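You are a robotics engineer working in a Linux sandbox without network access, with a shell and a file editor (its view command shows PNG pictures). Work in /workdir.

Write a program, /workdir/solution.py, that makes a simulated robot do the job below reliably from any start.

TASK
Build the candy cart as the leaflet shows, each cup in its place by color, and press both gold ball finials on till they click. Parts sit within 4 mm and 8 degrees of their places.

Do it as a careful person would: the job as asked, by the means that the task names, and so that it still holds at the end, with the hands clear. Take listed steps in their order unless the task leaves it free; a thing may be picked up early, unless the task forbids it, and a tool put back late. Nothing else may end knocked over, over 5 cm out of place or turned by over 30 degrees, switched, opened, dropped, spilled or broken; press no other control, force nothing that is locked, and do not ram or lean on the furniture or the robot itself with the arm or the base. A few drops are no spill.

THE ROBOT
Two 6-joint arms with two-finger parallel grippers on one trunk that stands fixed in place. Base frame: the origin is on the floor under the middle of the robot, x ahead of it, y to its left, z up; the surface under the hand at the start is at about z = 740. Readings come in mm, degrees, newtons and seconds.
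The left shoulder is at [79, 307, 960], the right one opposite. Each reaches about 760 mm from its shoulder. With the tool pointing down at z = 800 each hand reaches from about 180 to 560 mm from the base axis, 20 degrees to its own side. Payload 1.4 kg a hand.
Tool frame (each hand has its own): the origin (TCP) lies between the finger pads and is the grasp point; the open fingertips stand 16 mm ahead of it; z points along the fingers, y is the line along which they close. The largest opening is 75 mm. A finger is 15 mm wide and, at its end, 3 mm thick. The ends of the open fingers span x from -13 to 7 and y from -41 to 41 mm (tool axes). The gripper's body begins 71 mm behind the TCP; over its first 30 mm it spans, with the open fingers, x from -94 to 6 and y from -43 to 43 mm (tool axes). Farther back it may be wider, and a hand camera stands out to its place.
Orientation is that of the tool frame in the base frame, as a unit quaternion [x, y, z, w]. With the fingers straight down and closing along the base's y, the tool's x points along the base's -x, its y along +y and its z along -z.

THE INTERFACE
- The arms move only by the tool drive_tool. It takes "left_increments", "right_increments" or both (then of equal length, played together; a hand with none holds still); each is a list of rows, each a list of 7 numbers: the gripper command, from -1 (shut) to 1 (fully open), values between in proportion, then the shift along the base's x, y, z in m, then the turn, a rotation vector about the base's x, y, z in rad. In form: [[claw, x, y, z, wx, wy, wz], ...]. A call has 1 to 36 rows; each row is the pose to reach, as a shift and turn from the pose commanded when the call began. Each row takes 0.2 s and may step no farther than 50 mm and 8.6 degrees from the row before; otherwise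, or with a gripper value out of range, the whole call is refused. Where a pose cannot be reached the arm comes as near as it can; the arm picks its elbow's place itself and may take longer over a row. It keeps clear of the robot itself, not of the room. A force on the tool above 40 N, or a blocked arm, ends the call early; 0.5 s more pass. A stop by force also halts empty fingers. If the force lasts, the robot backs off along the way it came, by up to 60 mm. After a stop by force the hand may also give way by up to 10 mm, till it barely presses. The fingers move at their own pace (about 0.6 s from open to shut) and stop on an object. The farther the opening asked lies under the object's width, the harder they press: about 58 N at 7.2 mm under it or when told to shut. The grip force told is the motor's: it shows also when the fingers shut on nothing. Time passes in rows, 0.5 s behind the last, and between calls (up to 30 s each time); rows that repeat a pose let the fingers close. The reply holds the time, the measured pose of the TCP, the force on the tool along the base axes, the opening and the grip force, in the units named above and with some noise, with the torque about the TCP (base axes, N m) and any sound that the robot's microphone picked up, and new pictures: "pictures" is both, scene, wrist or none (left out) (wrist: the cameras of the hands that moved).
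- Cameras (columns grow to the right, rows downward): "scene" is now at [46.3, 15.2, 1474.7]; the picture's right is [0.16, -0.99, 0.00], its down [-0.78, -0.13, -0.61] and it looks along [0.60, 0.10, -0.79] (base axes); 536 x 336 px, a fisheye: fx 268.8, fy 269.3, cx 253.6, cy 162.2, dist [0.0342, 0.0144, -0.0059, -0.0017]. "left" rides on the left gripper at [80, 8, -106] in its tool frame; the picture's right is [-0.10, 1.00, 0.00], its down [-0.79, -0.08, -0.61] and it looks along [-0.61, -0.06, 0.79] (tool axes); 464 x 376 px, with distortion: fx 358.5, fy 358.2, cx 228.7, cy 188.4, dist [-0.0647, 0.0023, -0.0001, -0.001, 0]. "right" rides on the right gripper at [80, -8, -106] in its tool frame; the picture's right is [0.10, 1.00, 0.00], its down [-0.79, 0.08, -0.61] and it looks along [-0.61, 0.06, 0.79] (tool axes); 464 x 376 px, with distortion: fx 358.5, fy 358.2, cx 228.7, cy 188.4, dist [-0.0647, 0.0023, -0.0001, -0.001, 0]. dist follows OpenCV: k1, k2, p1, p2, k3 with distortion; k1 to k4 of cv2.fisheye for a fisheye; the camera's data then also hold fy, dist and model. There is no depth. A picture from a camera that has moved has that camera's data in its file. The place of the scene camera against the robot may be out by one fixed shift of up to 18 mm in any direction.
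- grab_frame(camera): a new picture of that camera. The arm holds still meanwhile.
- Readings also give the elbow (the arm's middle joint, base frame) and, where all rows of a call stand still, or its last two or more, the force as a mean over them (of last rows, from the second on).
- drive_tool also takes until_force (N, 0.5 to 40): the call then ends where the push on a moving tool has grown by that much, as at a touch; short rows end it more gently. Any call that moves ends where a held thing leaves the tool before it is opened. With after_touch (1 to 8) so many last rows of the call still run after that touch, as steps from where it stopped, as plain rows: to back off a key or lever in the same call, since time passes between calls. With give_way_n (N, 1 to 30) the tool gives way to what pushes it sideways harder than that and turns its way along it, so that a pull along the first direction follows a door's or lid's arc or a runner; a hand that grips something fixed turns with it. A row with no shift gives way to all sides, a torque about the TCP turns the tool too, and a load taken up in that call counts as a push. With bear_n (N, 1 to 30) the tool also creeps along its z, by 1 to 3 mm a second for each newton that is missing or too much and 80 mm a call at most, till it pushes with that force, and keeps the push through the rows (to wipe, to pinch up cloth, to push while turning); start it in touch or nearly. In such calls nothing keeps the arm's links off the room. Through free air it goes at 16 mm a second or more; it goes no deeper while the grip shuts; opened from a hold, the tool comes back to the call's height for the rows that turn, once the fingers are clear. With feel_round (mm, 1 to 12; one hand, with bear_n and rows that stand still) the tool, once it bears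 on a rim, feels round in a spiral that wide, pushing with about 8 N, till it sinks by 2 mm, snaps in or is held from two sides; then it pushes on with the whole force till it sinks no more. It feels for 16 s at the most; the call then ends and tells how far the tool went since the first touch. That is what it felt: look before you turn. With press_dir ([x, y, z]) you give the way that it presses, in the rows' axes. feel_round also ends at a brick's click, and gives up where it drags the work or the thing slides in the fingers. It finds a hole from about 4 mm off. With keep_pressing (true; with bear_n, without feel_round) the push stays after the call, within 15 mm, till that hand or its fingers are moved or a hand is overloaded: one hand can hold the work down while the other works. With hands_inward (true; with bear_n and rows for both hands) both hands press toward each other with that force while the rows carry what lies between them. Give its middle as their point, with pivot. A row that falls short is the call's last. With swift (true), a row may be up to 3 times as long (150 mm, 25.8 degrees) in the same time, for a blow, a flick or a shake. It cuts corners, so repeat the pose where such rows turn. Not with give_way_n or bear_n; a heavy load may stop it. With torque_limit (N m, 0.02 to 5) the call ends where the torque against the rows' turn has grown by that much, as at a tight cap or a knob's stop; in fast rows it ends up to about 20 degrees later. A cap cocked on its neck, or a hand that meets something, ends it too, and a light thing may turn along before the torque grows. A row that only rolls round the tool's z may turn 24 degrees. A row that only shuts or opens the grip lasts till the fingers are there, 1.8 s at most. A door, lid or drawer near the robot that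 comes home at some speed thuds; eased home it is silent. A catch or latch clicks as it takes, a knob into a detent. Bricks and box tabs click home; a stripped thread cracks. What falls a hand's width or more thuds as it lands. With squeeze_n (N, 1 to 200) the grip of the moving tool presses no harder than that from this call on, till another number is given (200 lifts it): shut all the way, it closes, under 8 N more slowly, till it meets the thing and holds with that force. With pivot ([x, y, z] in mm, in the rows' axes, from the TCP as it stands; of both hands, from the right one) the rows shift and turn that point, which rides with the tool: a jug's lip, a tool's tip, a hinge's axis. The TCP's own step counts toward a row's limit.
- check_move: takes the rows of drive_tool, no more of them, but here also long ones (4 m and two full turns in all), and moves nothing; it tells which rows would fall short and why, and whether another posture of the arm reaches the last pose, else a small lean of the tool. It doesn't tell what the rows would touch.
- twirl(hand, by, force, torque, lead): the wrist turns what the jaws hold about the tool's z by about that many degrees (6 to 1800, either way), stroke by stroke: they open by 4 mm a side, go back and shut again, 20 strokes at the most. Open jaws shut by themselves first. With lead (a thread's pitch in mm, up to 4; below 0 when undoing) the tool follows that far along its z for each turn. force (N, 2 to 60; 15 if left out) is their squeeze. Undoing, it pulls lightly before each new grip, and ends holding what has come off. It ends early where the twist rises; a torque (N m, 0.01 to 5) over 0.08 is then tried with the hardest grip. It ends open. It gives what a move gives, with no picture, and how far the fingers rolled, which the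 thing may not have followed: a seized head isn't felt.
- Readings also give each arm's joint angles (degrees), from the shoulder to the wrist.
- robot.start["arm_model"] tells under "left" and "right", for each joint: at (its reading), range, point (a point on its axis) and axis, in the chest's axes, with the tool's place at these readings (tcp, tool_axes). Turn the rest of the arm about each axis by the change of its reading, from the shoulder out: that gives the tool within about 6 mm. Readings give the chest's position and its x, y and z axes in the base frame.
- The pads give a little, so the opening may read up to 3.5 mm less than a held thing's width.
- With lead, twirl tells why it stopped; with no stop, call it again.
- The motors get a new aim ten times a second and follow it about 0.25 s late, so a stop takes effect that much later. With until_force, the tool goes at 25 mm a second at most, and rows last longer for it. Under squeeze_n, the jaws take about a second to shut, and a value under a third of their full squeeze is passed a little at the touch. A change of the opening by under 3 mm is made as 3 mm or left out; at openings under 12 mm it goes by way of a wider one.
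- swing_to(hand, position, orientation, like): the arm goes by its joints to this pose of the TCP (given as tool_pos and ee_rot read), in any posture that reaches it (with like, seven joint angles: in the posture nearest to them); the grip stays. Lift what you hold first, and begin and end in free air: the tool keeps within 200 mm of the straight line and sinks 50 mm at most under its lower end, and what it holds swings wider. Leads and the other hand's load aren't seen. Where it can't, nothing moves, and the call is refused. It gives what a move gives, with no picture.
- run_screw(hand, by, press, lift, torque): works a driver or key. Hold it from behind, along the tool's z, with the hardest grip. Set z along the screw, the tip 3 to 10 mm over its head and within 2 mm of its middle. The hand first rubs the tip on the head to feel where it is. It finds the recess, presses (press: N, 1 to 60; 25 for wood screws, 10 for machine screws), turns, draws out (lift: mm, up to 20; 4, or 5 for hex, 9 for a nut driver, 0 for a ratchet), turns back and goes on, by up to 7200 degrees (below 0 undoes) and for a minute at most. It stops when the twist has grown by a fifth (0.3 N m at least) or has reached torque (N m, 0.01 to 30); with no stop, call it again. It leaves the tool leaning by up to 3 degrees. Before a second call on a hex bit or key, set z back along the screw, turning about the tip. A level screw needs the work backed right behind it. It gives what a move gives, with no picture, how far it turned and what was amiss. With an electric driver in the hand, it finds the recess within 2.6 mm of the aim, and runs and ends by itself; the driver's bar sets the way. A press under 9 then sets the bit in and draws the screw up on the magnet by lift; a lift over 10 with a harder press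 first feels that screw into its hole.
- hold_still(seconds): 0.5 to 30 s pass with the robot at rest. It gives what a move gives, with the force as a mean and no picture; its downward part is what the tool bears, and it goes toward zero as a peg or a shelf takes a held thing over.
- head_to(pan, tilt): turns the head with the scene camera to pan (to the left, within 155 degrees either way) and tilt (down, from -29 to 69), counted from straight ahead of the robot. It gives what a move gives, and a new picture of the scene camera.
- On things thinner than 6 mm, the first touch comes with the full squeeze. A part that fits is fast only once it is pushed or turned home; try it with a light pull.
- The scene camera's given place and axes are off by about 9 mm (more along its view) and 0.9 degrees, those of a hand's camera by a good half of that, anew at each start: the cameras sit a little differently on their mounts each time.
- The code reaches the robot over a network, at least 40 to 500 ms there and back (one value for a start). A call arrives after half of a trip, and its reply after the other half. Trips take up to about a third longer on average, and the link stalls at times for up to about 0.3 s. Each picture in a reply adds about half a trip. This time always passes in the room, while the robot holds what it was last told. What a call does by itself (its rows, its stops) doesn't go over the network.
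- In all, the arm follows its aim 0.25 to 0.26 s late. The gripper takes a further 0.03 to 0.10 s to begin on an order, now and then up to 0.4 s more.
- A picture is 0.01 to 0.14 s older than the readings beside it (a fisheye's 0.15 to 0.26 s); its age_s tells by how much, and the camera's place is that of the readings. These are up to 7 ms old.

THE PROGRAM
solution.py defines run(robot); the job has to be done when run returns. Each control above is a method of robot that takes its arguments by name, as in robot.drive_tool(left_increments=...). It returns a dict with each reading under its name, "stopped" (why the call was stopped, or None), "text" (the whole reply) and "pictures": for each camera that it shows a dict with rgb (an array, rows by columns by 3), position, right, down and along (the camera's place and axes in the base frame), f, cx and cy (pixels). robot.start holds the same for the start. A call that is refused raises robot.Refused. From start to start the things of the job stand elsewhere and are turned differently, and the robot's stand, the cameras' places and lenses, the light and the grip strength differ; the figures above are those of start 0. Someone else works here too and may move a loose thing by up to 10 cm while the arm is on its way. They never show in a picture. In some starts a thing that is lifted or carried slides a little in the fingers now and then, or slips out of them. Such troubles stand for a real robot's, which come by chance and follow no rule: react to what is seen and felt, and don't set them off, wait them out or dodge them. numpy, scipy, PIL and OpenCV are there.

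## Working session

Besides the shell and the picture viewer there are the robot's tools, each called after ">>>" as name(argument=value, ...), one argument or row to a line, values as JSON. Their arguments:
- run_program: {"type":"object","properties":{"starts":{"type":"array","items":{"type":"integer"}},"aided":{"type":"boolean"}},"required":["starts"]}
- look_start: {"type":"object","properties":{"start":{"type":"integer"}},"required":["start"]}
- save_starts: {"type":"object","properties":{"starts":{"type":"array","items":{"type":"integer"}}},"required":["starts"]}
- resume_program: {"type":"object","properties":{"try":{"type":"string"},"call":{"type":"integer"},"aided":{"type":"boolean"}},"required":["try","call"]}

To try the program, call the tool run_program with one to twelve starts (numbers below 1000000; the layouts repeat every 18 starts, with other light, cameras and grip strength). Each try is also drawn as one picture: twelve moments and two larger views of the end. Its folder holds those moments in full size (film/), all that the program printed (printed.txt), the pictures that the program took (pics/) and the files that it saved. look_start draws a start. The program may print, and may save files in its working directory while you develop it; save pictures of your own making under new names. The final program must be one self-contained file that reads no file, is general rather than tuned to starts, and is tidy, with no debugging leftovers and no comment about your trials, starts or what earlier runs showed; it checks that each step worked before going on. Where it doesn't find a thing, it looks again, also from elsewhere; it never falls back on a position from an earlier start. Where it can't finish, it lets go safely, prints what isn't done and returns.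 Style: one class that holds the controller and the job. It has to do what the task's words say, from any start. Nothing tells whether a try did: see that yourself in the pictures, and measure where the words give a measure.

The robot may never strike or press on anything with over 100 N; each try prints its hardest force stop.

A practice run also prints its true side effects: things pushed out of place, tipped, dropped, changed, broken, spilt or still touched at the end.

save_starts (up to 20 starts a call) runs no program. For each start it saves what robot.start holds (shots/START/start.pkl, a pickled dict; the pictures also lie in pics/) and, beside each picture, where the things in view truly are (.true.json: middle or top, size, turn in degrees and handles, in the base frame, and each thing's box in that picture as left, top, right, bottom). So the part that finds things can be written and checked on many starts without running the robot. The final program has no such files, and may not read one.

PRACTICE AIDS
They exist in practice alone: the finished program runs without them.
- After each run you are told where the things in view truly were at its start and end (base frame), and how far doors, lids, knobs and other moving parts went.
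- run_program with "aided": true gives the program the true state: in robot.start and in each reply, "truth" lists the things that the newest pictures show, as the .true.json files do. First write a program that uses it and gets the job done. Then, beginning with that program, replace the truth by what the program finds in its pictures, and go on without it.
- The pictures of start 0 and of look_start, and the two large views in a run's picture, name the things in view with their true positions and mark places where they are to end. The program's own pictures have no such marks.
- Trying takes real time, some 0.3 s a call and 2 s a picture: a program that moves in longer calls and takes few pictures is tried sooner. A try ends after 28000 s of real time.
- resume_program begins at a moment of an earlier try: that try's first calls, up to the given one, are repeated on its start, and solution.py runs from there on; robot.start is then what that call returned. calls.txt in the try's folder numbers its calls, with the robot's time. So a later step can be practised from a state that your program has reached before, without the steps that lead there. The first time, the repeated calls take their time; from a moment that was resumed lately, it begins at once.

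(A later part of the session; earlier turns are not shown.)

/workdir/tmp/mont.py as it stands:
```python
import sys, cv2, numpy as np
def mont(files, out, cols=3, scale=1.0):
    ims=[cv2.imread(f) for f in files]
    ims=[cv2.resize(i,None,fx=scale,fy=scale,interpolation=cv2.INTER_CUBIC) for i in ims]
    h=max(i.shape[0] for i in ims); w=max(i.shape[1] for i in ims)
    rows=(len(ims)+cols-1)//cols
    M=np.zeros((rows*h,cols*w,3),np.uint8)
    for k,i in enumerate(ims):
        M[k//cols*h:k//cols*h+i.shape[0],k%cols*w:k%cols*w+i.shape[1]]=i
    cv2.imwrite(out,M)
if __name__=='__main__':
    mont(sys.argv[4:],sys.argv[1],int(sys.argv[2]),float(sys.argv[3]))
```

View /workdir/tmp/a.png

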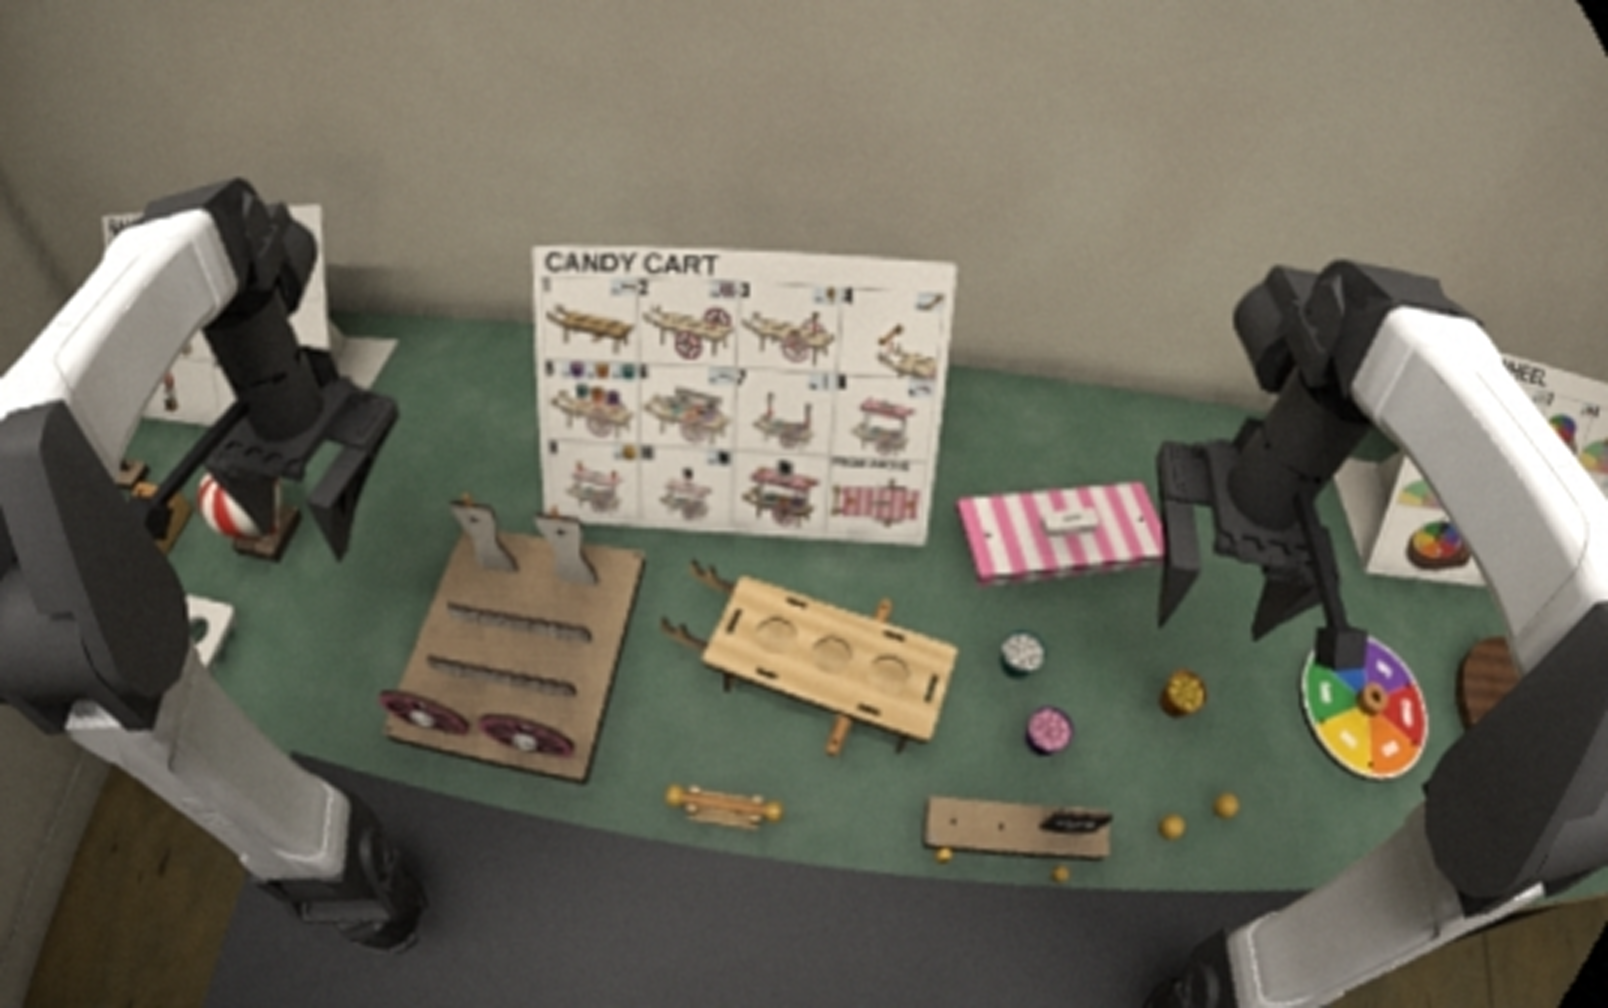

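View /workdir/tmp/b.png

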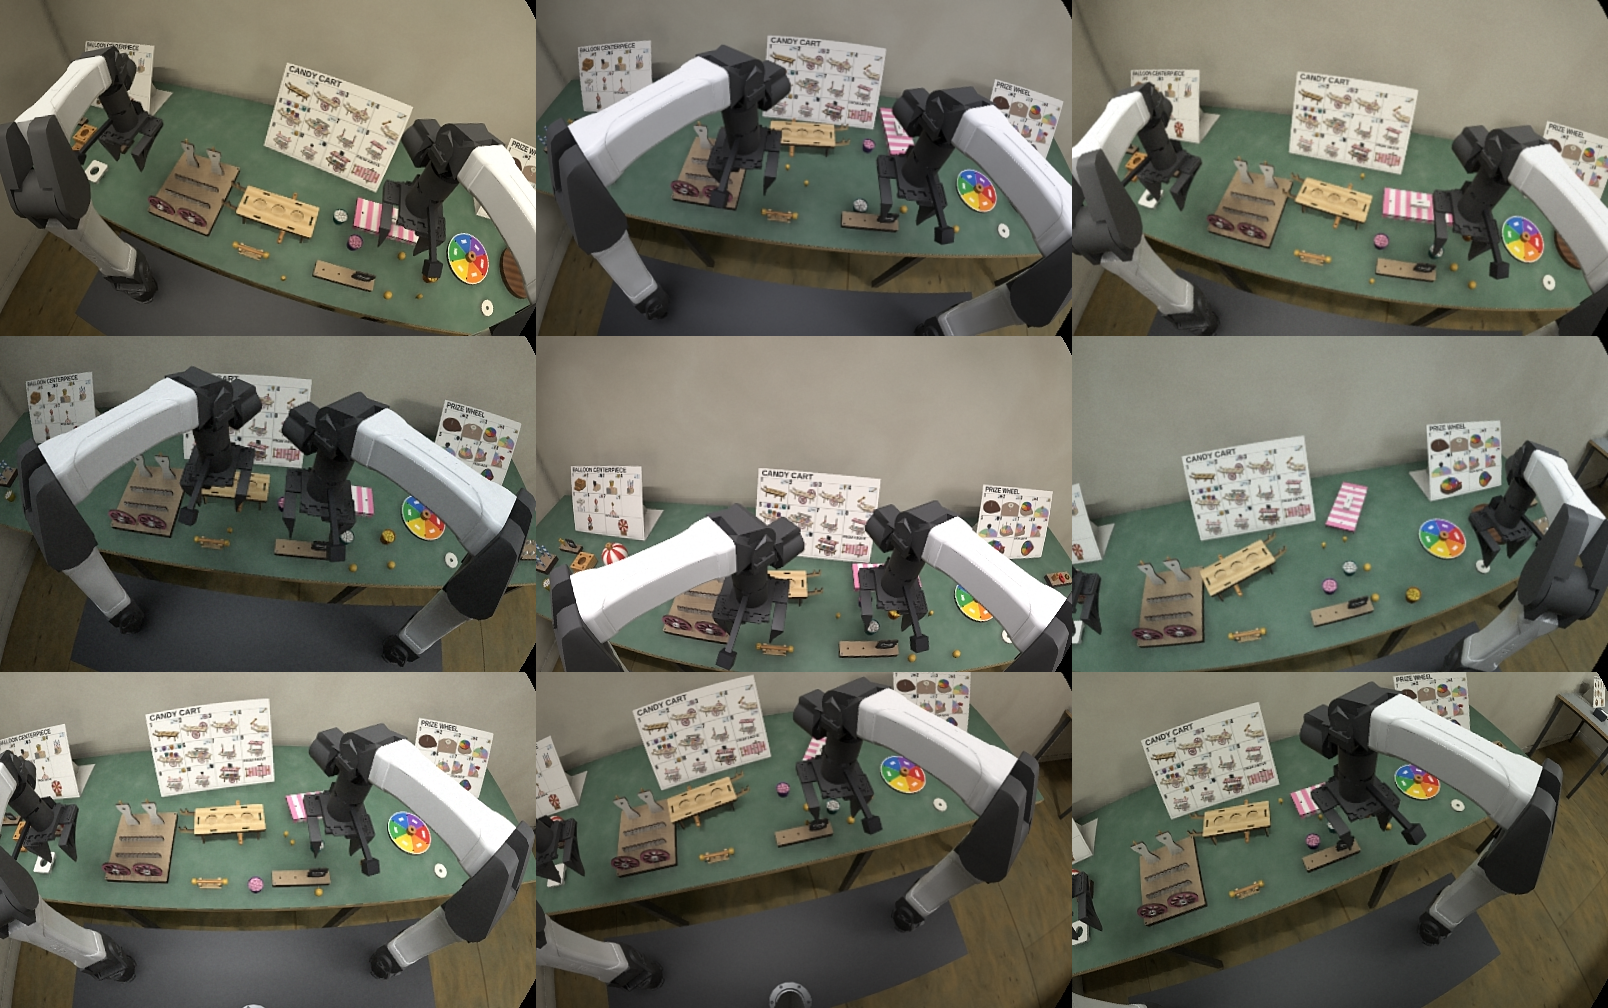

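```bash
cd /workdir; cat > tmp/lib.py <<'E'
import numpy as np, cv2, pickle, json
from scipy.spatial.transform import Rotation as Rot
def rays(p, uv):
    uv=np.asarray(uv,float).reshape(-1,1,2)
    K=np.array([[p['f'],0,p['cx']],[0,p['fy'],p['cy']],[0,0,1.]])
    d=np.array(p['dist'],float)
    n=(cv2.fisheye.undistortPoints(uv,K,d) if p['model']=='fisheye' else cv2.undistortPoints(uv,K,d)).reshape(-1,2)
    R=np.array([p['right'],p['down'],p['along']]).T
    return np.c_[n,np.ones(len(n))]@R.T
def onplane(p,uv,z):
    r=rays(p,uv); o=np.array(p['position'])
    return o+r*((z-o[2])/r[:,2])[:,None]
def proj(p,X):
    X=np.asarray(X,float).reshape(-1,3)
    R=np.array([p['right'],p['down'],p['along']])
    c=(X-np.array(p['position']))@R.T
    K=np.array([[p['f'],0,p['cx']],[0,p['fy'],p['cy']],[0,0,1.]])
    d=np.array(p['dist'],float)
    if p['model']=='fisheye':
        return cv2.fisheye.projectPoints(c.reshape(-1,1,3),np.zeros(3),np.zeros(3),K,d)[0].reshape(-1,2)
    return cv2.projectPoints(c.reshape(-1,1,3),np.zeros(3),np.zeros(3),K,d)[0].reshape(-1,2)
E
cd tmp; python3 -c "
from lib import *
p=json.load(open('../shots/0/pics/000_scene.json'))
print(onplane(p,np.array([[545,522],[925,545],[388,735],[585,783],[643,555],[925,850],[1110,858],[928,800],[295,755],[1100,890]])/3,740))
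"
cat ../shots/0/pics/000_right.true.json; echo; python3 - <<'E'
import json
seen={}
for s in range(18):
  for c in ('scene','left','right'):
    for t in json.load(open(f'/workdir/shots/{s}/pics/000_{c}.true.json'))['things']:
        if t['name'] not in seen or 'axle' in t['name'] and c=='scene': seen[t['name']]=1; print(s,t)
E
```

```text
[[ 516.2858836   341.3965179   740.        ]
 [ 555.44023296  -84.85379448  740.        ]
 [ 234.66879324  426.00874523  740.        ]
 [ 233.98175185  213.01115377  740.        ]
 [ 492.71961087  218.73623369  740.        ]
 [ 221.85980384 -106.19137086  740.        ]
 [ 228.47394575 -284.51500956  740.        ]
 [ 269.86445772 -105.07244612  740.        ]
 [ 186.50782761  521.99446409  740.        ]
 [ 197.2521825  -274.52288507  740.        ]]
{"time_s": 0.0, "things": [{"name": "plywood cart deck", "centre": [369.0, 17.0, 784.0], "size": [260.0, 164.0, 88.0], "yaw": -103.0, "tilt": 0, "foot_top_z": [740.0, 828.0], "box": [376, 4, 469, 153]}, {"name": "pink cart wheel", "centre": [245.0, 357.0, 791.0], "size": [90.0, 90.0, 16.0], "yaw": -90.0, "tilt": 90, "foot_top_z": [740.0, 841.0]}, {"name": "white scalloped rail", "centre": [305.0, 305.0, 765.0], "size": [154.0, 6.0, 34.0], "yaw": -90.0, "tilt": 0, "foot_top_z": [747.0, 782.0]}, {"name": "white cart upright", "centre": [430.0, 350.0, 817.0], "size": [44.0, 6.0, 140.0], "yaw": -90.0, "tilt": 0, "foot_top_z": [747.0, 887.0]}, {"name": "pink cart wheel", "centre": [245.0, 253.0, 791.0], "size": [90.0, 90.0, 16.0], "yaw": -90.0, "tilt": 90, "foot_top_z": [740.0, 841.0]}, {"name": "white scalloped rail", "centre": [365.0, 305.0, 765.0], "size": [154.0, 6.0, 34.0], "yaw": -90.0, "tilt": 0, "foot_top_z": [747.0, 782.0]}, {"name": "white cart upright", "centre": [430.0, 260.0, 817.0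], "size": [44.0, 6.0, 140.0], "yaw": -90.0, "tilt": 0, "foot_top_z": [747.0, 887.0]}, {"name": "teal candy cup", "centre": [408.0, -195.0, 757.0], "size": [44.0, 44.0, 34.0], "yaw": -49.0, "tilt": 0, "foot_top_z": [740.0, 774.0], "box": [276, 86, 318, 133]}, {"name": "orange candy cup", "centre": [380.0, -367.0, 757.0], "size": [44.0, 44.0, 34.0], "yaw": -97.0, "tilt": 0, "foot_top_z": [740.0, 774.0], "box": [107, 52, 153, 99]}, {"name": "purple candy cup", "centre": [329.0, -220.0, 757.0], "size": [44.0, 44.0, 34.0], "yaw": 15.0, "tilt": 0, "foot_top_z": [740.0, 774.0], "box": [260, 6, 308, 57]}, {"name": "striped canopy", "centre": [573.0, -253.0, 759.0], "size": [234.0, 100.0, 39.0], "yaw": -75.0, "tilt": 0, "foot_top_z": [740.0, 779.0], "box": [137, 168, 305, 255]}, {"name": "candy chalkboard", "centre": [235.0, -237.0, 784.0], "size": [60.0, 4.0, 69.0], "yaw": -90.0, "tilt": 0, "foot_top_z": [749.0, 818.0]}, {"name": "cart handle", "centre": [225.0, 70.0, 761.0], "size": [18.0, 18.0, 103.0], "yaw": 0.0, "tilt": 90, "foot_top_z": [750.0, 772.0]}, {"name": "gold ball finial", "centre": [246.0, -349.0, 751.0], "size": [23.0, 23.0, 22.0], "yaw": -81.0, "tilt": 0, "foot_top_z": [740.0, 762.0]}, {"name": "gold ball finial", "centre": [269.0, -411.0, 751.0], "size": [23.0, 23.0, 22.0], "yaw": -25.0, "tilt": 0, "foot_top_z": [740.0, 762.0]}, {"name": "striped paper balloon", "centre": [430.0, 675.0, 813.0], "size": [100.0, 100.0, 132.0], "yaw": -90.0, "tilt": 0, "foot_top_z": [747.0, 879.0]}]}
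0 {'name': 'plywood cart deck', 'centre': [369.0, 17.0, 784.0], 'size': [260.0, 164.0, 88.0], 'yaw': -103.0, 'tilt': 0, 'foot_top_z': [740.0, 828.0], 'box': [220, 186, 320, 252]}
0 {'name': 'pink cart wheel', 'centre': [245.0, 357.0, 791.0], 'size': [90.0, 90.0, 16.0], 'yaw': -90.0, 'tilt': 90, 'foot_top_z': [740.0, 841.0], 'box': [125, 230, 157, 245]}
0 {'name': 'white scalloped rail', 'centre': [305.0, 305.0, 765.0], 'size': [154.0, 6.0, 34.0], 'yaw': -90.0, 'tilt': 0, 'foot_top_z': [747.0, 782.0], 'box': [142, 219, 192, 232]}
0 {'name': 'white cart upright', 'centre': [430.0, 350.0, 817.0], 'size': [44.0, 6.0, 140.0], 'yaw': -90.0, 'tilt': 0, 'foot_top_z': [747.0, 887.0], 'box': [149, 165, 173, 191]}
0 {'name': 'teal candy cup', 'centre': [408.0, -195.0, 757.0], 'size': [44.0, 44.0, 34.0], 'yaw': -49.0, 'tilt': 0, 'foot_top_z': [740.0, 774.0], 'box': [333, 210, 349, 227]}
0 {'name': 'orange candy cup', 'centre': [380.0, -367.0, 757.0], 'size': [44.0, 44.0, 34.0], 'yaw': -97.0, 'tilt': 0, 'foot_top_z': [740.0, 774.0], 'box': [386, 223, 402, 240]}
0 {'name': 'purple candy cup', 'centre': [329.0, -220.0, 757.0], 'size': [44.0, 44.0, 34.0], 'yaw': 15.0, 'tilt': 0, 'foot_top_z': [740.0, 774.0], 'box': [341, 235, 359, 253]}
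0 {'name': 'striped canopy', 'centre': [573.0, -253.0, 759.0], 'size': [234.0, 100.0, 39.0], 'yaw': -75.0, 'tilt': 0, 'foot_top_z': [740.0, 779.0], 'box': [319, 161, 388, 195]}
0 {'name': 'candy chalkboard', 'centre': [235.0, -237.0, 784.0], 'size': [60.0, 4.0, 69.0], 'yaw': -90.0, 'tilt': 0, 'foot_top_z': [749.0, 818.0], 'box': [346, 268, 372, 280]}
0 {'name': 'cart handle', 'centre': [225.0, 70.0, 761.0], 'size': [18.0, 18.0, 103.0], 'yaw': 0.0, 'tilt': 90, 'foot_top_z': [750.0, 772.0], 'box': [222, 262, 261, 274]}
0 {'name': 'gold ball finial', 'centre': [246.0, -349.0, 751.0], 'size': [23.0, 23.0, 22.0], 'yaw': -81.0, 'tilt': 0, 'foot_top_z': [740.0, 762.0], 'box': [386, 271, 395, 280]}
0 {'name': 'striped paper balloon', 'centre': [430.0, 675.0, 813.0], 'size': [100.0, 100.0, 132.0], 'yaw': -90.0, 'tilt': 0, 'foot_top_z': [747.0, 879.0], 'box': [66, 158, 94, 181]}
1 {'name': 'gold axle pin', 'centre': [277.0, -374.0, 754.0], 'size': [13.0, 13.0, 29.0], 'yaw': -107.0, 'tilt': 0, 'foot_top_z': [740.0, 769.0], 'box': [415, 293, 423, 299]}
2 {'name': 'gold axle pin', 'centre': [539.0, 68.0, 754.0], 'size': [13.0, 13.0, 29.0], 'yaw': 94.0, 'tilt': 0, 'foot_top_z': [740.0, 769.0]}
3 {'name': 'gold axle pin', 'centre': [286.0, -51.0, 754.0], 'size': [13.0, 13.0, 29.0], 'yaw': 48.0, 'tilt': 0, 'foot_top_z': [740.0, 769.0]}
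4 {'name': 'gold axle pin', 'centre': [598.0, -44.0, 754.0], 'size': [13.0, 13.0, 29.0], 'yaw': 90.0, 'tilt': 0, 'foot_top_z': [740.0, 769.0]}
4 {'name': 'gold axle pin', 'centre': [366.0, 125.0, 754.0], 'size': [13.0, 13.0, 29.0], 'yaw': -94.0, 'tilt': 0, 'foot_top_z': [740.0, 769.0]}
5 {'name': 'gold axle pin', 'centre': [443.0, -410.0, 754.0], 'size': [13.0, 13.0, 29.0], 'yaw': -1.0, 'tilt': 0, 'foot_top_z': [740.0, 769.0]}
5 {'name': 'gold axle pin', 'centre': [439.0, -108.0, 754.0], 'size': [13.0, 13.0, 29.0], 'yaw': 94.0, 'tilt': 0, 'foot_top_z': [740.0, 769.0]}
6 {'name': 'white bearing disc', 'centre': [335.0, -645.0, 744.0], 'size': [52.0, 52.0, 8.0], 'yaw': -90.0, 'tilt': 0, 'foot_top_z': [740.0, 748.0], 'box': [402, 223, 419, 239]}
7 {'name': 'gold axle pin', 'centre': [452.0, -128.0, 754.0], 'size': [13.0, 13.0, 29.0], 'yaw': -169.0, 'tilt': 0, 'foot_top_z': [740.0, 769.0]}
7 {'name': 'gold axle pin', 'centre': [482.0, -110.0, 754.0], 'size': [13.0, 13.0, 29.0], 'yaw': 104.0, 'tilt': 0, 'foot_top_z': [740.0, 769.0]}
8 {'name': 'gold axle pin', 'centre': [354.0, -347.0, 754.0], 'size': [13.0, 13.0, 29.0], 'yaw': 47.0, 'tilt': 0, 'foot_top_z': [740.0, 769.0]}
9 {'name': 'gold axle pin', 'centre': [635.0, -118.0, 754.0], 'size': [13.0, 13.0, 29.0], 'yaw': 130.0, 'tilt': 0, 'foot_top_z': [740.0, 769.0]}
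9 {'name': 'gold axle pin', 'centre': [519.0, -215.0, 754.0], 'size': [13.0, 13.0, 29.0], 'yaw': 156.0, 'tilt': 0, 'foot_top_z': [740.0, 769.0]}
10 {'name': 'gold axle pin', 'centre': [316.0, 0.0, 754.0], 'size': [13.0, 13.0, 29.0], 'yaw': 72.0, 'tilt': 0, 'foot_top_z': [740.0, 769.0]}
10 {'name': 'gold axle pin', 'centre': [522.0, 9.0, 754.0], 'size': [13.0, 13.0, 29.0], 'yaw': -126.0, 'tilt': 0, 'foot_top_z': [740.0, 769.0]}
11 {'name': 'gold axle pin', 'centre': [373.0, -303.0, 754.0], 'size': [13.0, 13.0, 29.0], 'yaw': 91.0, 'tilt': 0, 'foot_top_z': [740.0, 769.0]}
11 {'name': 'gold axle pin', 'centre': [404.0, -382.0, 754.0], 'size': [13.0, 13.0, 29.0], 'yaw': -86.0, 'tilt': 0, 'foot_top_z': [740.0, 769.0]}
12 {'name': 'gold axle pin', 'centre': [445.0, -233.0, 754.0], 'size': [13.0, 13.0, 29.0], 'yaw': 140.0, 'tilt': 0, 'foot_top_z': [740.0, 769.0]}
12 {'name': 'gold axle pin', 'centre': [330.0, -339.0, 754.0], 'size': [13.0, 13.0, 29.0], 'yaw': -137.0, 'tilt': 0, 'foot_top_z': [740.0, 769.0], 'box': [387, 316, 394, 322]}
13 {'name': 'gold axle pin', 'centre': [538.0, -7.0, 754.0], 'size': [13.0, 13.0, 29.0], 'yaw': 117.0, 'tilt': 0, 'foot_top_z': [740.0, 769.0]}
14 {'name': 'gold axle pin', 'centre': [261.0, -67.0, 754.0], 'size': [13.0, 13.0, 29.0], 'yaw': -44.0, 'tilt': 0, 'foot_top_z': [740.0, 769.0]}
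14 {'name': 'gold axle pin', 'centre': [324.0, -198.0, 746.0], 'size': [13.0, 13.0, 29.0], 'yaw': 92.0, 'tilt': 90, 'foot_top_z': [738.0, 754.0]}
15 {'name': 'gold axle pin', 'centre': [427.0, 160.0, 754.0], 'size': [13.0, 13.0, 29.0], 'yaw': 104.0, 'tilt': 0, 'foot_top_z': [740.0, 769.0]}
16 {'name': 'gold axle pin', 'centre': [502.0, -251.0, 754.0], 'size': [13.0, 13.0, 29.0], 'yaw': -38.0, 'tilt': 0, 'foot_top_z': [740.0, 769.0]}
16 {'name': 'gold axle pin', 'centre': [353.0, -163.0, 754.0], 'size': [13.0, 13.0, 29.0], 'yaw': 65.0, 'tilt': 0, 'foot_top_z': [740.0, 769.0]}
17 {'name': 'gold axle pin', 'centre': [367.0, -258.0, 754.0], 'size': [13.0, 13.0, 29.0], 'yaw': -11.0, 'tilt': 0, 'foot_top_z': [740.0, 769.0]}
17 {'name': 'gold axle pin', 'centre': [243.0, -63.0, 754.0], 'size': [13.0, 13.0, 29.0], 'yaw': -58.0, 'tilt': 0, 'foot_top_z': [740.0, 769.0]}
```

```bash
cd /workdir; cat > tmp/base0.py <<'E'
import numpy as np, cv2, pickle, json, os, time
from scipy.spatial.transform import Rotation as Rot
DOWN=np.array([[-1.,0,0],[0,1,0],[0,0,-1]])
def rz(a): return Rot.from_euler('z',a,degrees=True).as_matrix()
def ry(a): return Rot.from_euler('y',a,degrees=True).as_matrix()
def rx(a): return Rot.from_euler('x',a,degrees=True).as_matrix()
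class B:
    def __init__(s,robot):
        s.r=robot; s.last=robot.start
        s.cmd={h:[np.array(robot.start[h+'_tool_pos']),Rot.from_quat(robot.start[h+'_ee_rot']).as_matrix()] for h in ('left','right')}
        s.claw={'left':1.,'right':1.}
        s.log=[]
    def move(s,h,p,R,claw=None,step=40,pictures='none',hold=0,**k):
        p0,R0=s.cmd[h]; p=np.array(p,float)
        if claw is not None: s.claw[h]=claw
        w=Rot.from_matrix(R@R0.T).as_rotvec()
        n=int(max(1,np.ceil(np.linalg.norm(p-p0)/step),np.ceil(np.degrees(np.linalg.norm(w))/8)))
        rows=[[s.claw[h],*((p-p0)*i/n/1000),*(w*i/n)] for i in range(1,n+1)]
        rows+=[rows[-1]]*hold
        s.last=s.r.drive_tool(**{h+'_increments':rows},pictures=pictures,**k)
        s.cmd[h]=[p,R]
        s.log.append(s.last)
        return s.last
E
cat tmp/base0.py > solution.py; cat >> solution.py <<'E'
def run(robot):
    b=B(robot)
    print(os.getcwd(), [a for a in dir(robot) if not a.startswith('_')])
    for z,x in ((1000,440),(920,430),(850,420)):
        for y in (270,130,-10):
            r=b.move('left',[x,y,z+70],ry(-35)@DOWN,pictures='wrist',hold=2)
            print(r['text'])
    print({k:v for k,v in r.items() if k not in('pictures','text')})
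    pickle.dump(b.log,open('log.pkl','wb'))
E
```

```text
(no output)
```

>>> run_program(
  starts=[0],
  aided=true,
)

```text
start 0: the program ran to its end; ended at 19 s after 9 calls; force stops 0; side effects: none; picture: runs/003_start0/film.png
truly, at the start (base frame, mm): plywood cart deck middle [369.0, 17.0, 784.0], turned -103.0 degrees; pink cart wheel middle [245.0, 357.0, 791.0], turned -90.0 degrees; white scalloped rail middle [305.0, 305.0, 765.0], turned -90.0 degrees; white cart upright middle [430.0, 350.0, 817.0], turned -90.0 degrees; pink cart wheel middle [245.0, 253.0, 791.0], turned -90.0 degrees; white scalloped rail middle [365.0, 305.0, 765.0], turned -90.0 degrees; white cart upright middle [430.0, 260.0, 817.0], turned -90.0 degrees; teal candy cup middle [408.0, -195.0, 757.0], turned -49.0 degrees; orange candy cup middle [380.0, -367.0, 757.0], turned -97.0 degrees; purple candy cup middle [329.0, -220.0, 757.0], turned 15.0 degrees; striped canopy middle [573.0, -253.0, 759.0], turned -75.0 degrees; candy chalkboard middle [235.0, -237.0, 784.0], turned -90.0 degrees; cart handle middle [225.0, 70.0, 761.0], turned 0.0 degrees; gold ball finial middle [246.0, -349.0, 751.0], turned -81.0 degrees; gold ball finial middle [269.0, -411.0, 751.0], turned -25.0 degrees; striped paper balloon middle [430.0, 675.0, 813.0], turned -90.0 degrees
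truly, at the end (base frame, mm): plywood cart deck middle [369.0, 17.0, 784.0], turned -103.0 degrees; pink cart wheel middle [245.0, 357.0, 791.0], turned -90.0 degrees; white scalloped rail middle [305.0, 305.0, 765.0], turned -90.0 degrees; pink cart wheel middle [245.0, 253.0, 791.0], turned -90.0 degrees; white scalloped rail middle [365.0, 305.0, 765.0], turned -90.0 degrees; white cart upright middle [430.0, 260.0, 817.0], turned -90.0 degrees; teal candy cup middle [408.0, -195.0, 757.0], turned -49.0 degrees; orange candy cup middle [380.0, -367.0, 757.0], turned -97.0 degrees; purple candy cup middle [329.0, -220.0, 757.0], turned 15.0 degrees; striped canopy middle [573.0, -253.0, 759.0], turned -75.0 degrees; candy chalkboard middle [235.0, -237.0, 784.0], turned -90.0 degrees; cart handle middle [225.0, 70.0, 761.0], turned 0.0 degrees; gold ball finial middle [246.0, -349.0, 751.0], turned -81.0 degrees; gold ball finial middle [269.0, -411.0, 751.0], turned -25.0 degrees; leaflet middle [620.0, 122.0, 873.0], turned -86.0 degrees; rainbow wheel middle [390.0, -615.0, 754.0], turned -70.0 degrees
0, -70.0], 'chest position': [0.0, 0.2, 960.1], 'chest axes': [[1.0, 0.0, 0.0], [0.0, 1.0, 0.0], [0.0, 0.0, 1.0]], 'head pan, tilt': [9.3, 52.3], 'truth': [{'name': 'plywood cart deck', 'centre': [369.0, 17.0, 784.0], 'size': [260.0, 164.0, 88.0], 'yaw': -103.0, 'tilt': 0, 'foot_top_z': [740.0, 828.0]}, {'name': 'pink cart wheel', 'centre': [245.0, 357.0, 791.0], 'size': [90.0, 90.0, 16.0], 'yaw': -90.0, 'tilt': 90, 'foot_top_z': [740.0, 841.0]}, {'name': 'white scalloped rail', 'centre': [305.0, 305.0, 765.0], 'size': [154.0, 6.0, 34.0], 'yaw': -90.0, 'tilt': 0, 'foot_top_z': [747.0, 782.0]}, {'name': 'white cart upright', 'centre': [430.0, 350.0, 817.0], 'size':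 [44.0, 6.0, 140.0], 'yaw': -90.0, 'tilt': 0, 'foot_top_z': [747.0, 887.0]}, {'name': 'pink cart wheel', 'centre': [245.0, 253.0, 791.0], 'size': [90.0, 90.0, 16.0], 'yaw': -90.0, 'tilt': 90, 'foot_top_z': [740.0, 841.0]}, {'name': 'white scalloped rail', 'centre': [365.0, 305.0, 765.0], 'size': [154.0, 6.0, 34.0], 'yaw': -90.0, 'tilt': 0, 'foot_top_z': [747.0, 782.0]}, {'name': 'white cart upright', 'centre': [430.0, 260.0, 817.0], 'size': [44.0, 6.0, 140.0], 'yaw': -90.0, 'tilt': 0, 'foot_top_z': [747.0, 887.0]}, {'name': 'teal candy cup', 'centre': [408.0, -195.0, 757.0], 'size': [44.0, 44.0, 34.0], 'yaw': -49.0, 'tilt': 0, 'foot_top_z': [740.0, 774.0]}, {'name': 'orange candy cup', 'centre': [380.0, -367.0, 757.0], 'size': [44.0, 44.0, 34.0], 'yaw': -97.0, 'tilt': 0, 'foot_top_z': [740.0, 774.0]}, {'name': 'purple candy cup', 'centre': [329.0, -220.0, 757.0], 'size': [44.0, 44.0, 34.0], 'yaw': 15.0, 'tilt': 0, 'foot_top_z': [740.0, 774.0]}, {'name': 'striped canopy', 'centre': [573.0, -253.0, 759.0], 'size': [234.0, 100.0, 39.0], 'yaw': -75.0, 'tilt': 0, 'foot_top_z': [740.0, 779.0]}, {'name': 'candy chalkboard', 'centre': [235.0, -237.0, 784.0], 'size': [60.0, 4.0, 69.0], 'yaw': -90.0, 'tilt': 0, 'foot_top_z': [749.0, 818.0]}, {'name': 'cart handle', 'centre': [225.0, 70.0, 761.0], 'size': [18.0, 18.0, 103.0], 'yaw': 0.0, 'tilt': 90, 'foot_top_z': [750.0, 772.0]}, {'name': 'gold ball finial', 'centre': [246.0, -349.0, 751.0], 'size': [23.0, 23.0, 22.0], 'yaw': -81.0, 'tilt': 0, 'foot_top_z': [740.0, 762.0]}, {'name': 'gold ball finial', 'centre': [269.0, -411.0, 751.0], 'size': [23.0, 23.0, 22.0], 'yaw': -25.0, 'tilt': 0, 'foot_top_z': [740.0, 762.0]}, {'name': 'leaflet', 'centre': [620.0, 122.0, 873.0], 'size': [420.0, 193.0, 265.0], 'yaw': -86.0, 'tilt': 0, 'foot_top_z':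 [740.0, 1005.0]}]}
```

```bash
cd /workdir; ls -R runs/003_start0; head -c 3500 runs/003_start0/printed.txt; cat runs/003_start0/calls.txt; python3 tmp/mont.py tmp/a.png 3 1.2 runs/003_start0/pics/00[1-9]_left.png
```

```text
runs/003_start0:
calls.txt
film
film.png
log.pkl
pics
printed.txt
solution.py

runs/003_start0/film:
00_0s.png
01_0s.png
02_6s.png
03_6s.png
04_6s.png
05_13s.png
06_13s.png
07_19s.png
08_19s.png
09_19s.png
10_19s.png
11_19s.png

runs/003_start0/pics:
000_left.json
000_left.png
000_right.json
000_right.png
000_scene.json
000_scene.png
001_left.json
001_left.png
002_left.json
002_left.png
003_left.json
003_left.png
005_left.json
005_left.png
006_left.json
006_left.png
007_left.json
007_left.png
009_left.json
009_left.png
010_left.json
010_left.png
011_left.json
011_left.png
/workdir/runs/003_start0 ['Refused', 'start']
t: 2.2
left_tool_pos: [436.1, 270.7, 1068.6]
left_ee_rot: [0.004, 0.956, -0.001, 0.294]
left_ft_force: [-0.4, 0.7, -1.1]
left_mean force: [-1.27, 0.22, -1.3]
left_wrist_torque: [0.01, -0.02, -0.02]
left_width: 75.0
left_grip_force: 0.0
left_joint angles: [5.2, 3.5, 0.0, 84.5, 57.9, 92.6, 3.8]
left_elbow: [95.9, 296.9, 1224.2]
right_tool_pos: [324.9, -273.2, 1005.5]
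right_ee_rot: [0.0, 1.0, -0.003, 0.003]
right_ft_force: [-0.2, 0.2, 0.3]
right_mean force: [-0.16, 0.05, -0.16]
right_wrist_torque: [-0.02, -0.01, 0.01]
right_width: 75.0
right_grip_force: 0.0
right_joint angles: [5.2, 8.2, 0.0, 89.9, 81.6, 90.3, 5.1]
right_elbow: [117.0, -295.1, 1221.0]
left joints allow a turn about the tool's z of: [120.0, -110.0]
chest position: [0.0, 0.2, 960.1]
chest axes: [[1.0, 0.0, 0.0], [0.0, 1.0, 0.0], [0.0, 0.0, 1.0]]
head pan, tilt: [9.3, 52.3]
t: 4.1
left_tool_pos: [440.2, 130.3, 1069.4]
left_ee_rot: [0.005, 0.953, -0.004, 0.302]
left_ft_force: [-1.3, 0.3, -1.1]
left_mean force: [-1.12, 0.57, -1.2]
left_wrist_torque: [0.02, -0.02, -0.02]
left_width: 75.0
left_grip_force: 0.0
left_joint angles: [27.7, 13.6, 0.0, 72.4, 61.8, 105.0, 22.8]
left_elbow: [132.9, 261.8, 1216.8]
right_tool_pos: [324.9, -273.2, 1005.5]
right_ee_rot: [0.0, 1.0, -0.003, 0.003]
right_ft_force: [-0.3, 0.2, -0.1]
right_mean force: [0.14, 0.06, -0.18]
right_wrist_torque: [-0.02, -0.01, 0.02]
right_width: 75.0
right_grip_force: 0.1
right_joint angles: [5.2, 8.2, 0.0, 89.9, 81.6, 90.3, 5.1]
right_elbow: [117.0, -295.1, 1221.0]
left joints allow a turn about the tool's z of: [150.0, -90.0]
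chest position: [0.0, 0.2, 960.1]
chest axes: [[1.0, 0.0, 0.0], [0.0, 1.0, 0.0], [0.0, 0.0, 1.0]]
head pan, tilt: [9.3, 52.3]
t: 6.0
left_tool_pos: [446.9, -17.6, 1078.6]
left_ee_rot: [-0.004, 0.946, -0.025, 0.323]
left_ft_force: [-0.4, 1.0, -0.8]
left_mean force: [-0.42, 0.49, -0.49]
left_wrist_torque: [-0.08, -0.11, -0.03]
left_width: 75.0
left_grip_force: 0.1
left_joint angles: [44.0, 46.0, 0.0, 19.2, 84.0, 113.1, 38.1]
left_elbow: [210.9, 153.9, 1143.0]
right_tool_pos: [324.9, -273.2, 1005.5]
right_ee_rot: [0.0, 1.0, -0.003, 0.003]
right_ft_force: [-0.1, -0.1, 0.1]
right_mean force: [-0.15, -0.01, 0.0]
right_wrist_torque: [0.03, 0.0, 0.01]
right_width: 75.0
right_grip_force: 0.1
right_joint angles: [5.2, 8.2, 0.0, 89.9, 81.6, 90.3, 5.1]
right_elbow: [117.0, -295.1, 1221.0]
left joints allow a turn about the tool's z of: [0.0, -80.0]
chest position: [0.0, 0.2, 960.1]
chest axes: [[1.0, 0.0, 0.0], [0.0, 1.0, 0.0], [0.0, 0.0, 1.0]]
head pan, tilt: [9.3, 52.3]
t: 8.7
left_tool_pos: [432.3, 270.1, 991.8]
left_ee_rot: [-0.003, 0.954, 0.002, 0.301]
left_ft_force: [1.7, -0.1, 0.4]
left_mean force: [0.97, -0.43, 0.48]
left_wrist_torque: [-0.01, 0.02, -0.04]
left_width: 75.0
left_grip_force: 0.1
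left_joint angles: [5.6, 0.1, 0.0, 106.0, 39.1, 93.5, 4.8]
left_elbow: [79.9, 298.0, 1224.0]
right_tool_pos: [324.9, -273.1, 1005.5]
right_ee_rot: [0.0, 1.0, -0.003, 0.003]
right_ft_force: [-0.9, 0.0, -0.4]
right_mean force: [-0.16, 0.49, 0.14]
right_wrist_torque: [0.01, -0.05, 0.05]
right_width: 75.0
right_grip_force: 0.1
right_joint angles: [5.2, 8.2, 0.0, 89.9, 81.6, 90.3, 5.1]
right_elbow: [117.0, -295.1, 1221.0]
left joints allow a turn about the tool's z of: [130.0, -110.0]
chest position: [0.0, 0.2, 960.1]
chest axes: [[1.0, 0.0, 0.0], [0.0, 1.0, 0.0], [0.0, 0.0, 1.0]]
head pan, tilt: [9.3, 52.3]
t: 10.6
left_tool_pos: [429.0, 130.9, 990.9]
left_ee_rot: [0.01 2.2 s drive_tool
2 4.1 s drive_tool
3 6.0 s drive_tool
4 8.7 s drive_tool
5 10.6 s drive_tool
6 12.5 s drive_tool
7 15.2 s drive_tool
8 17.1 s drive_tool
9 19.0 s drive_tool
```

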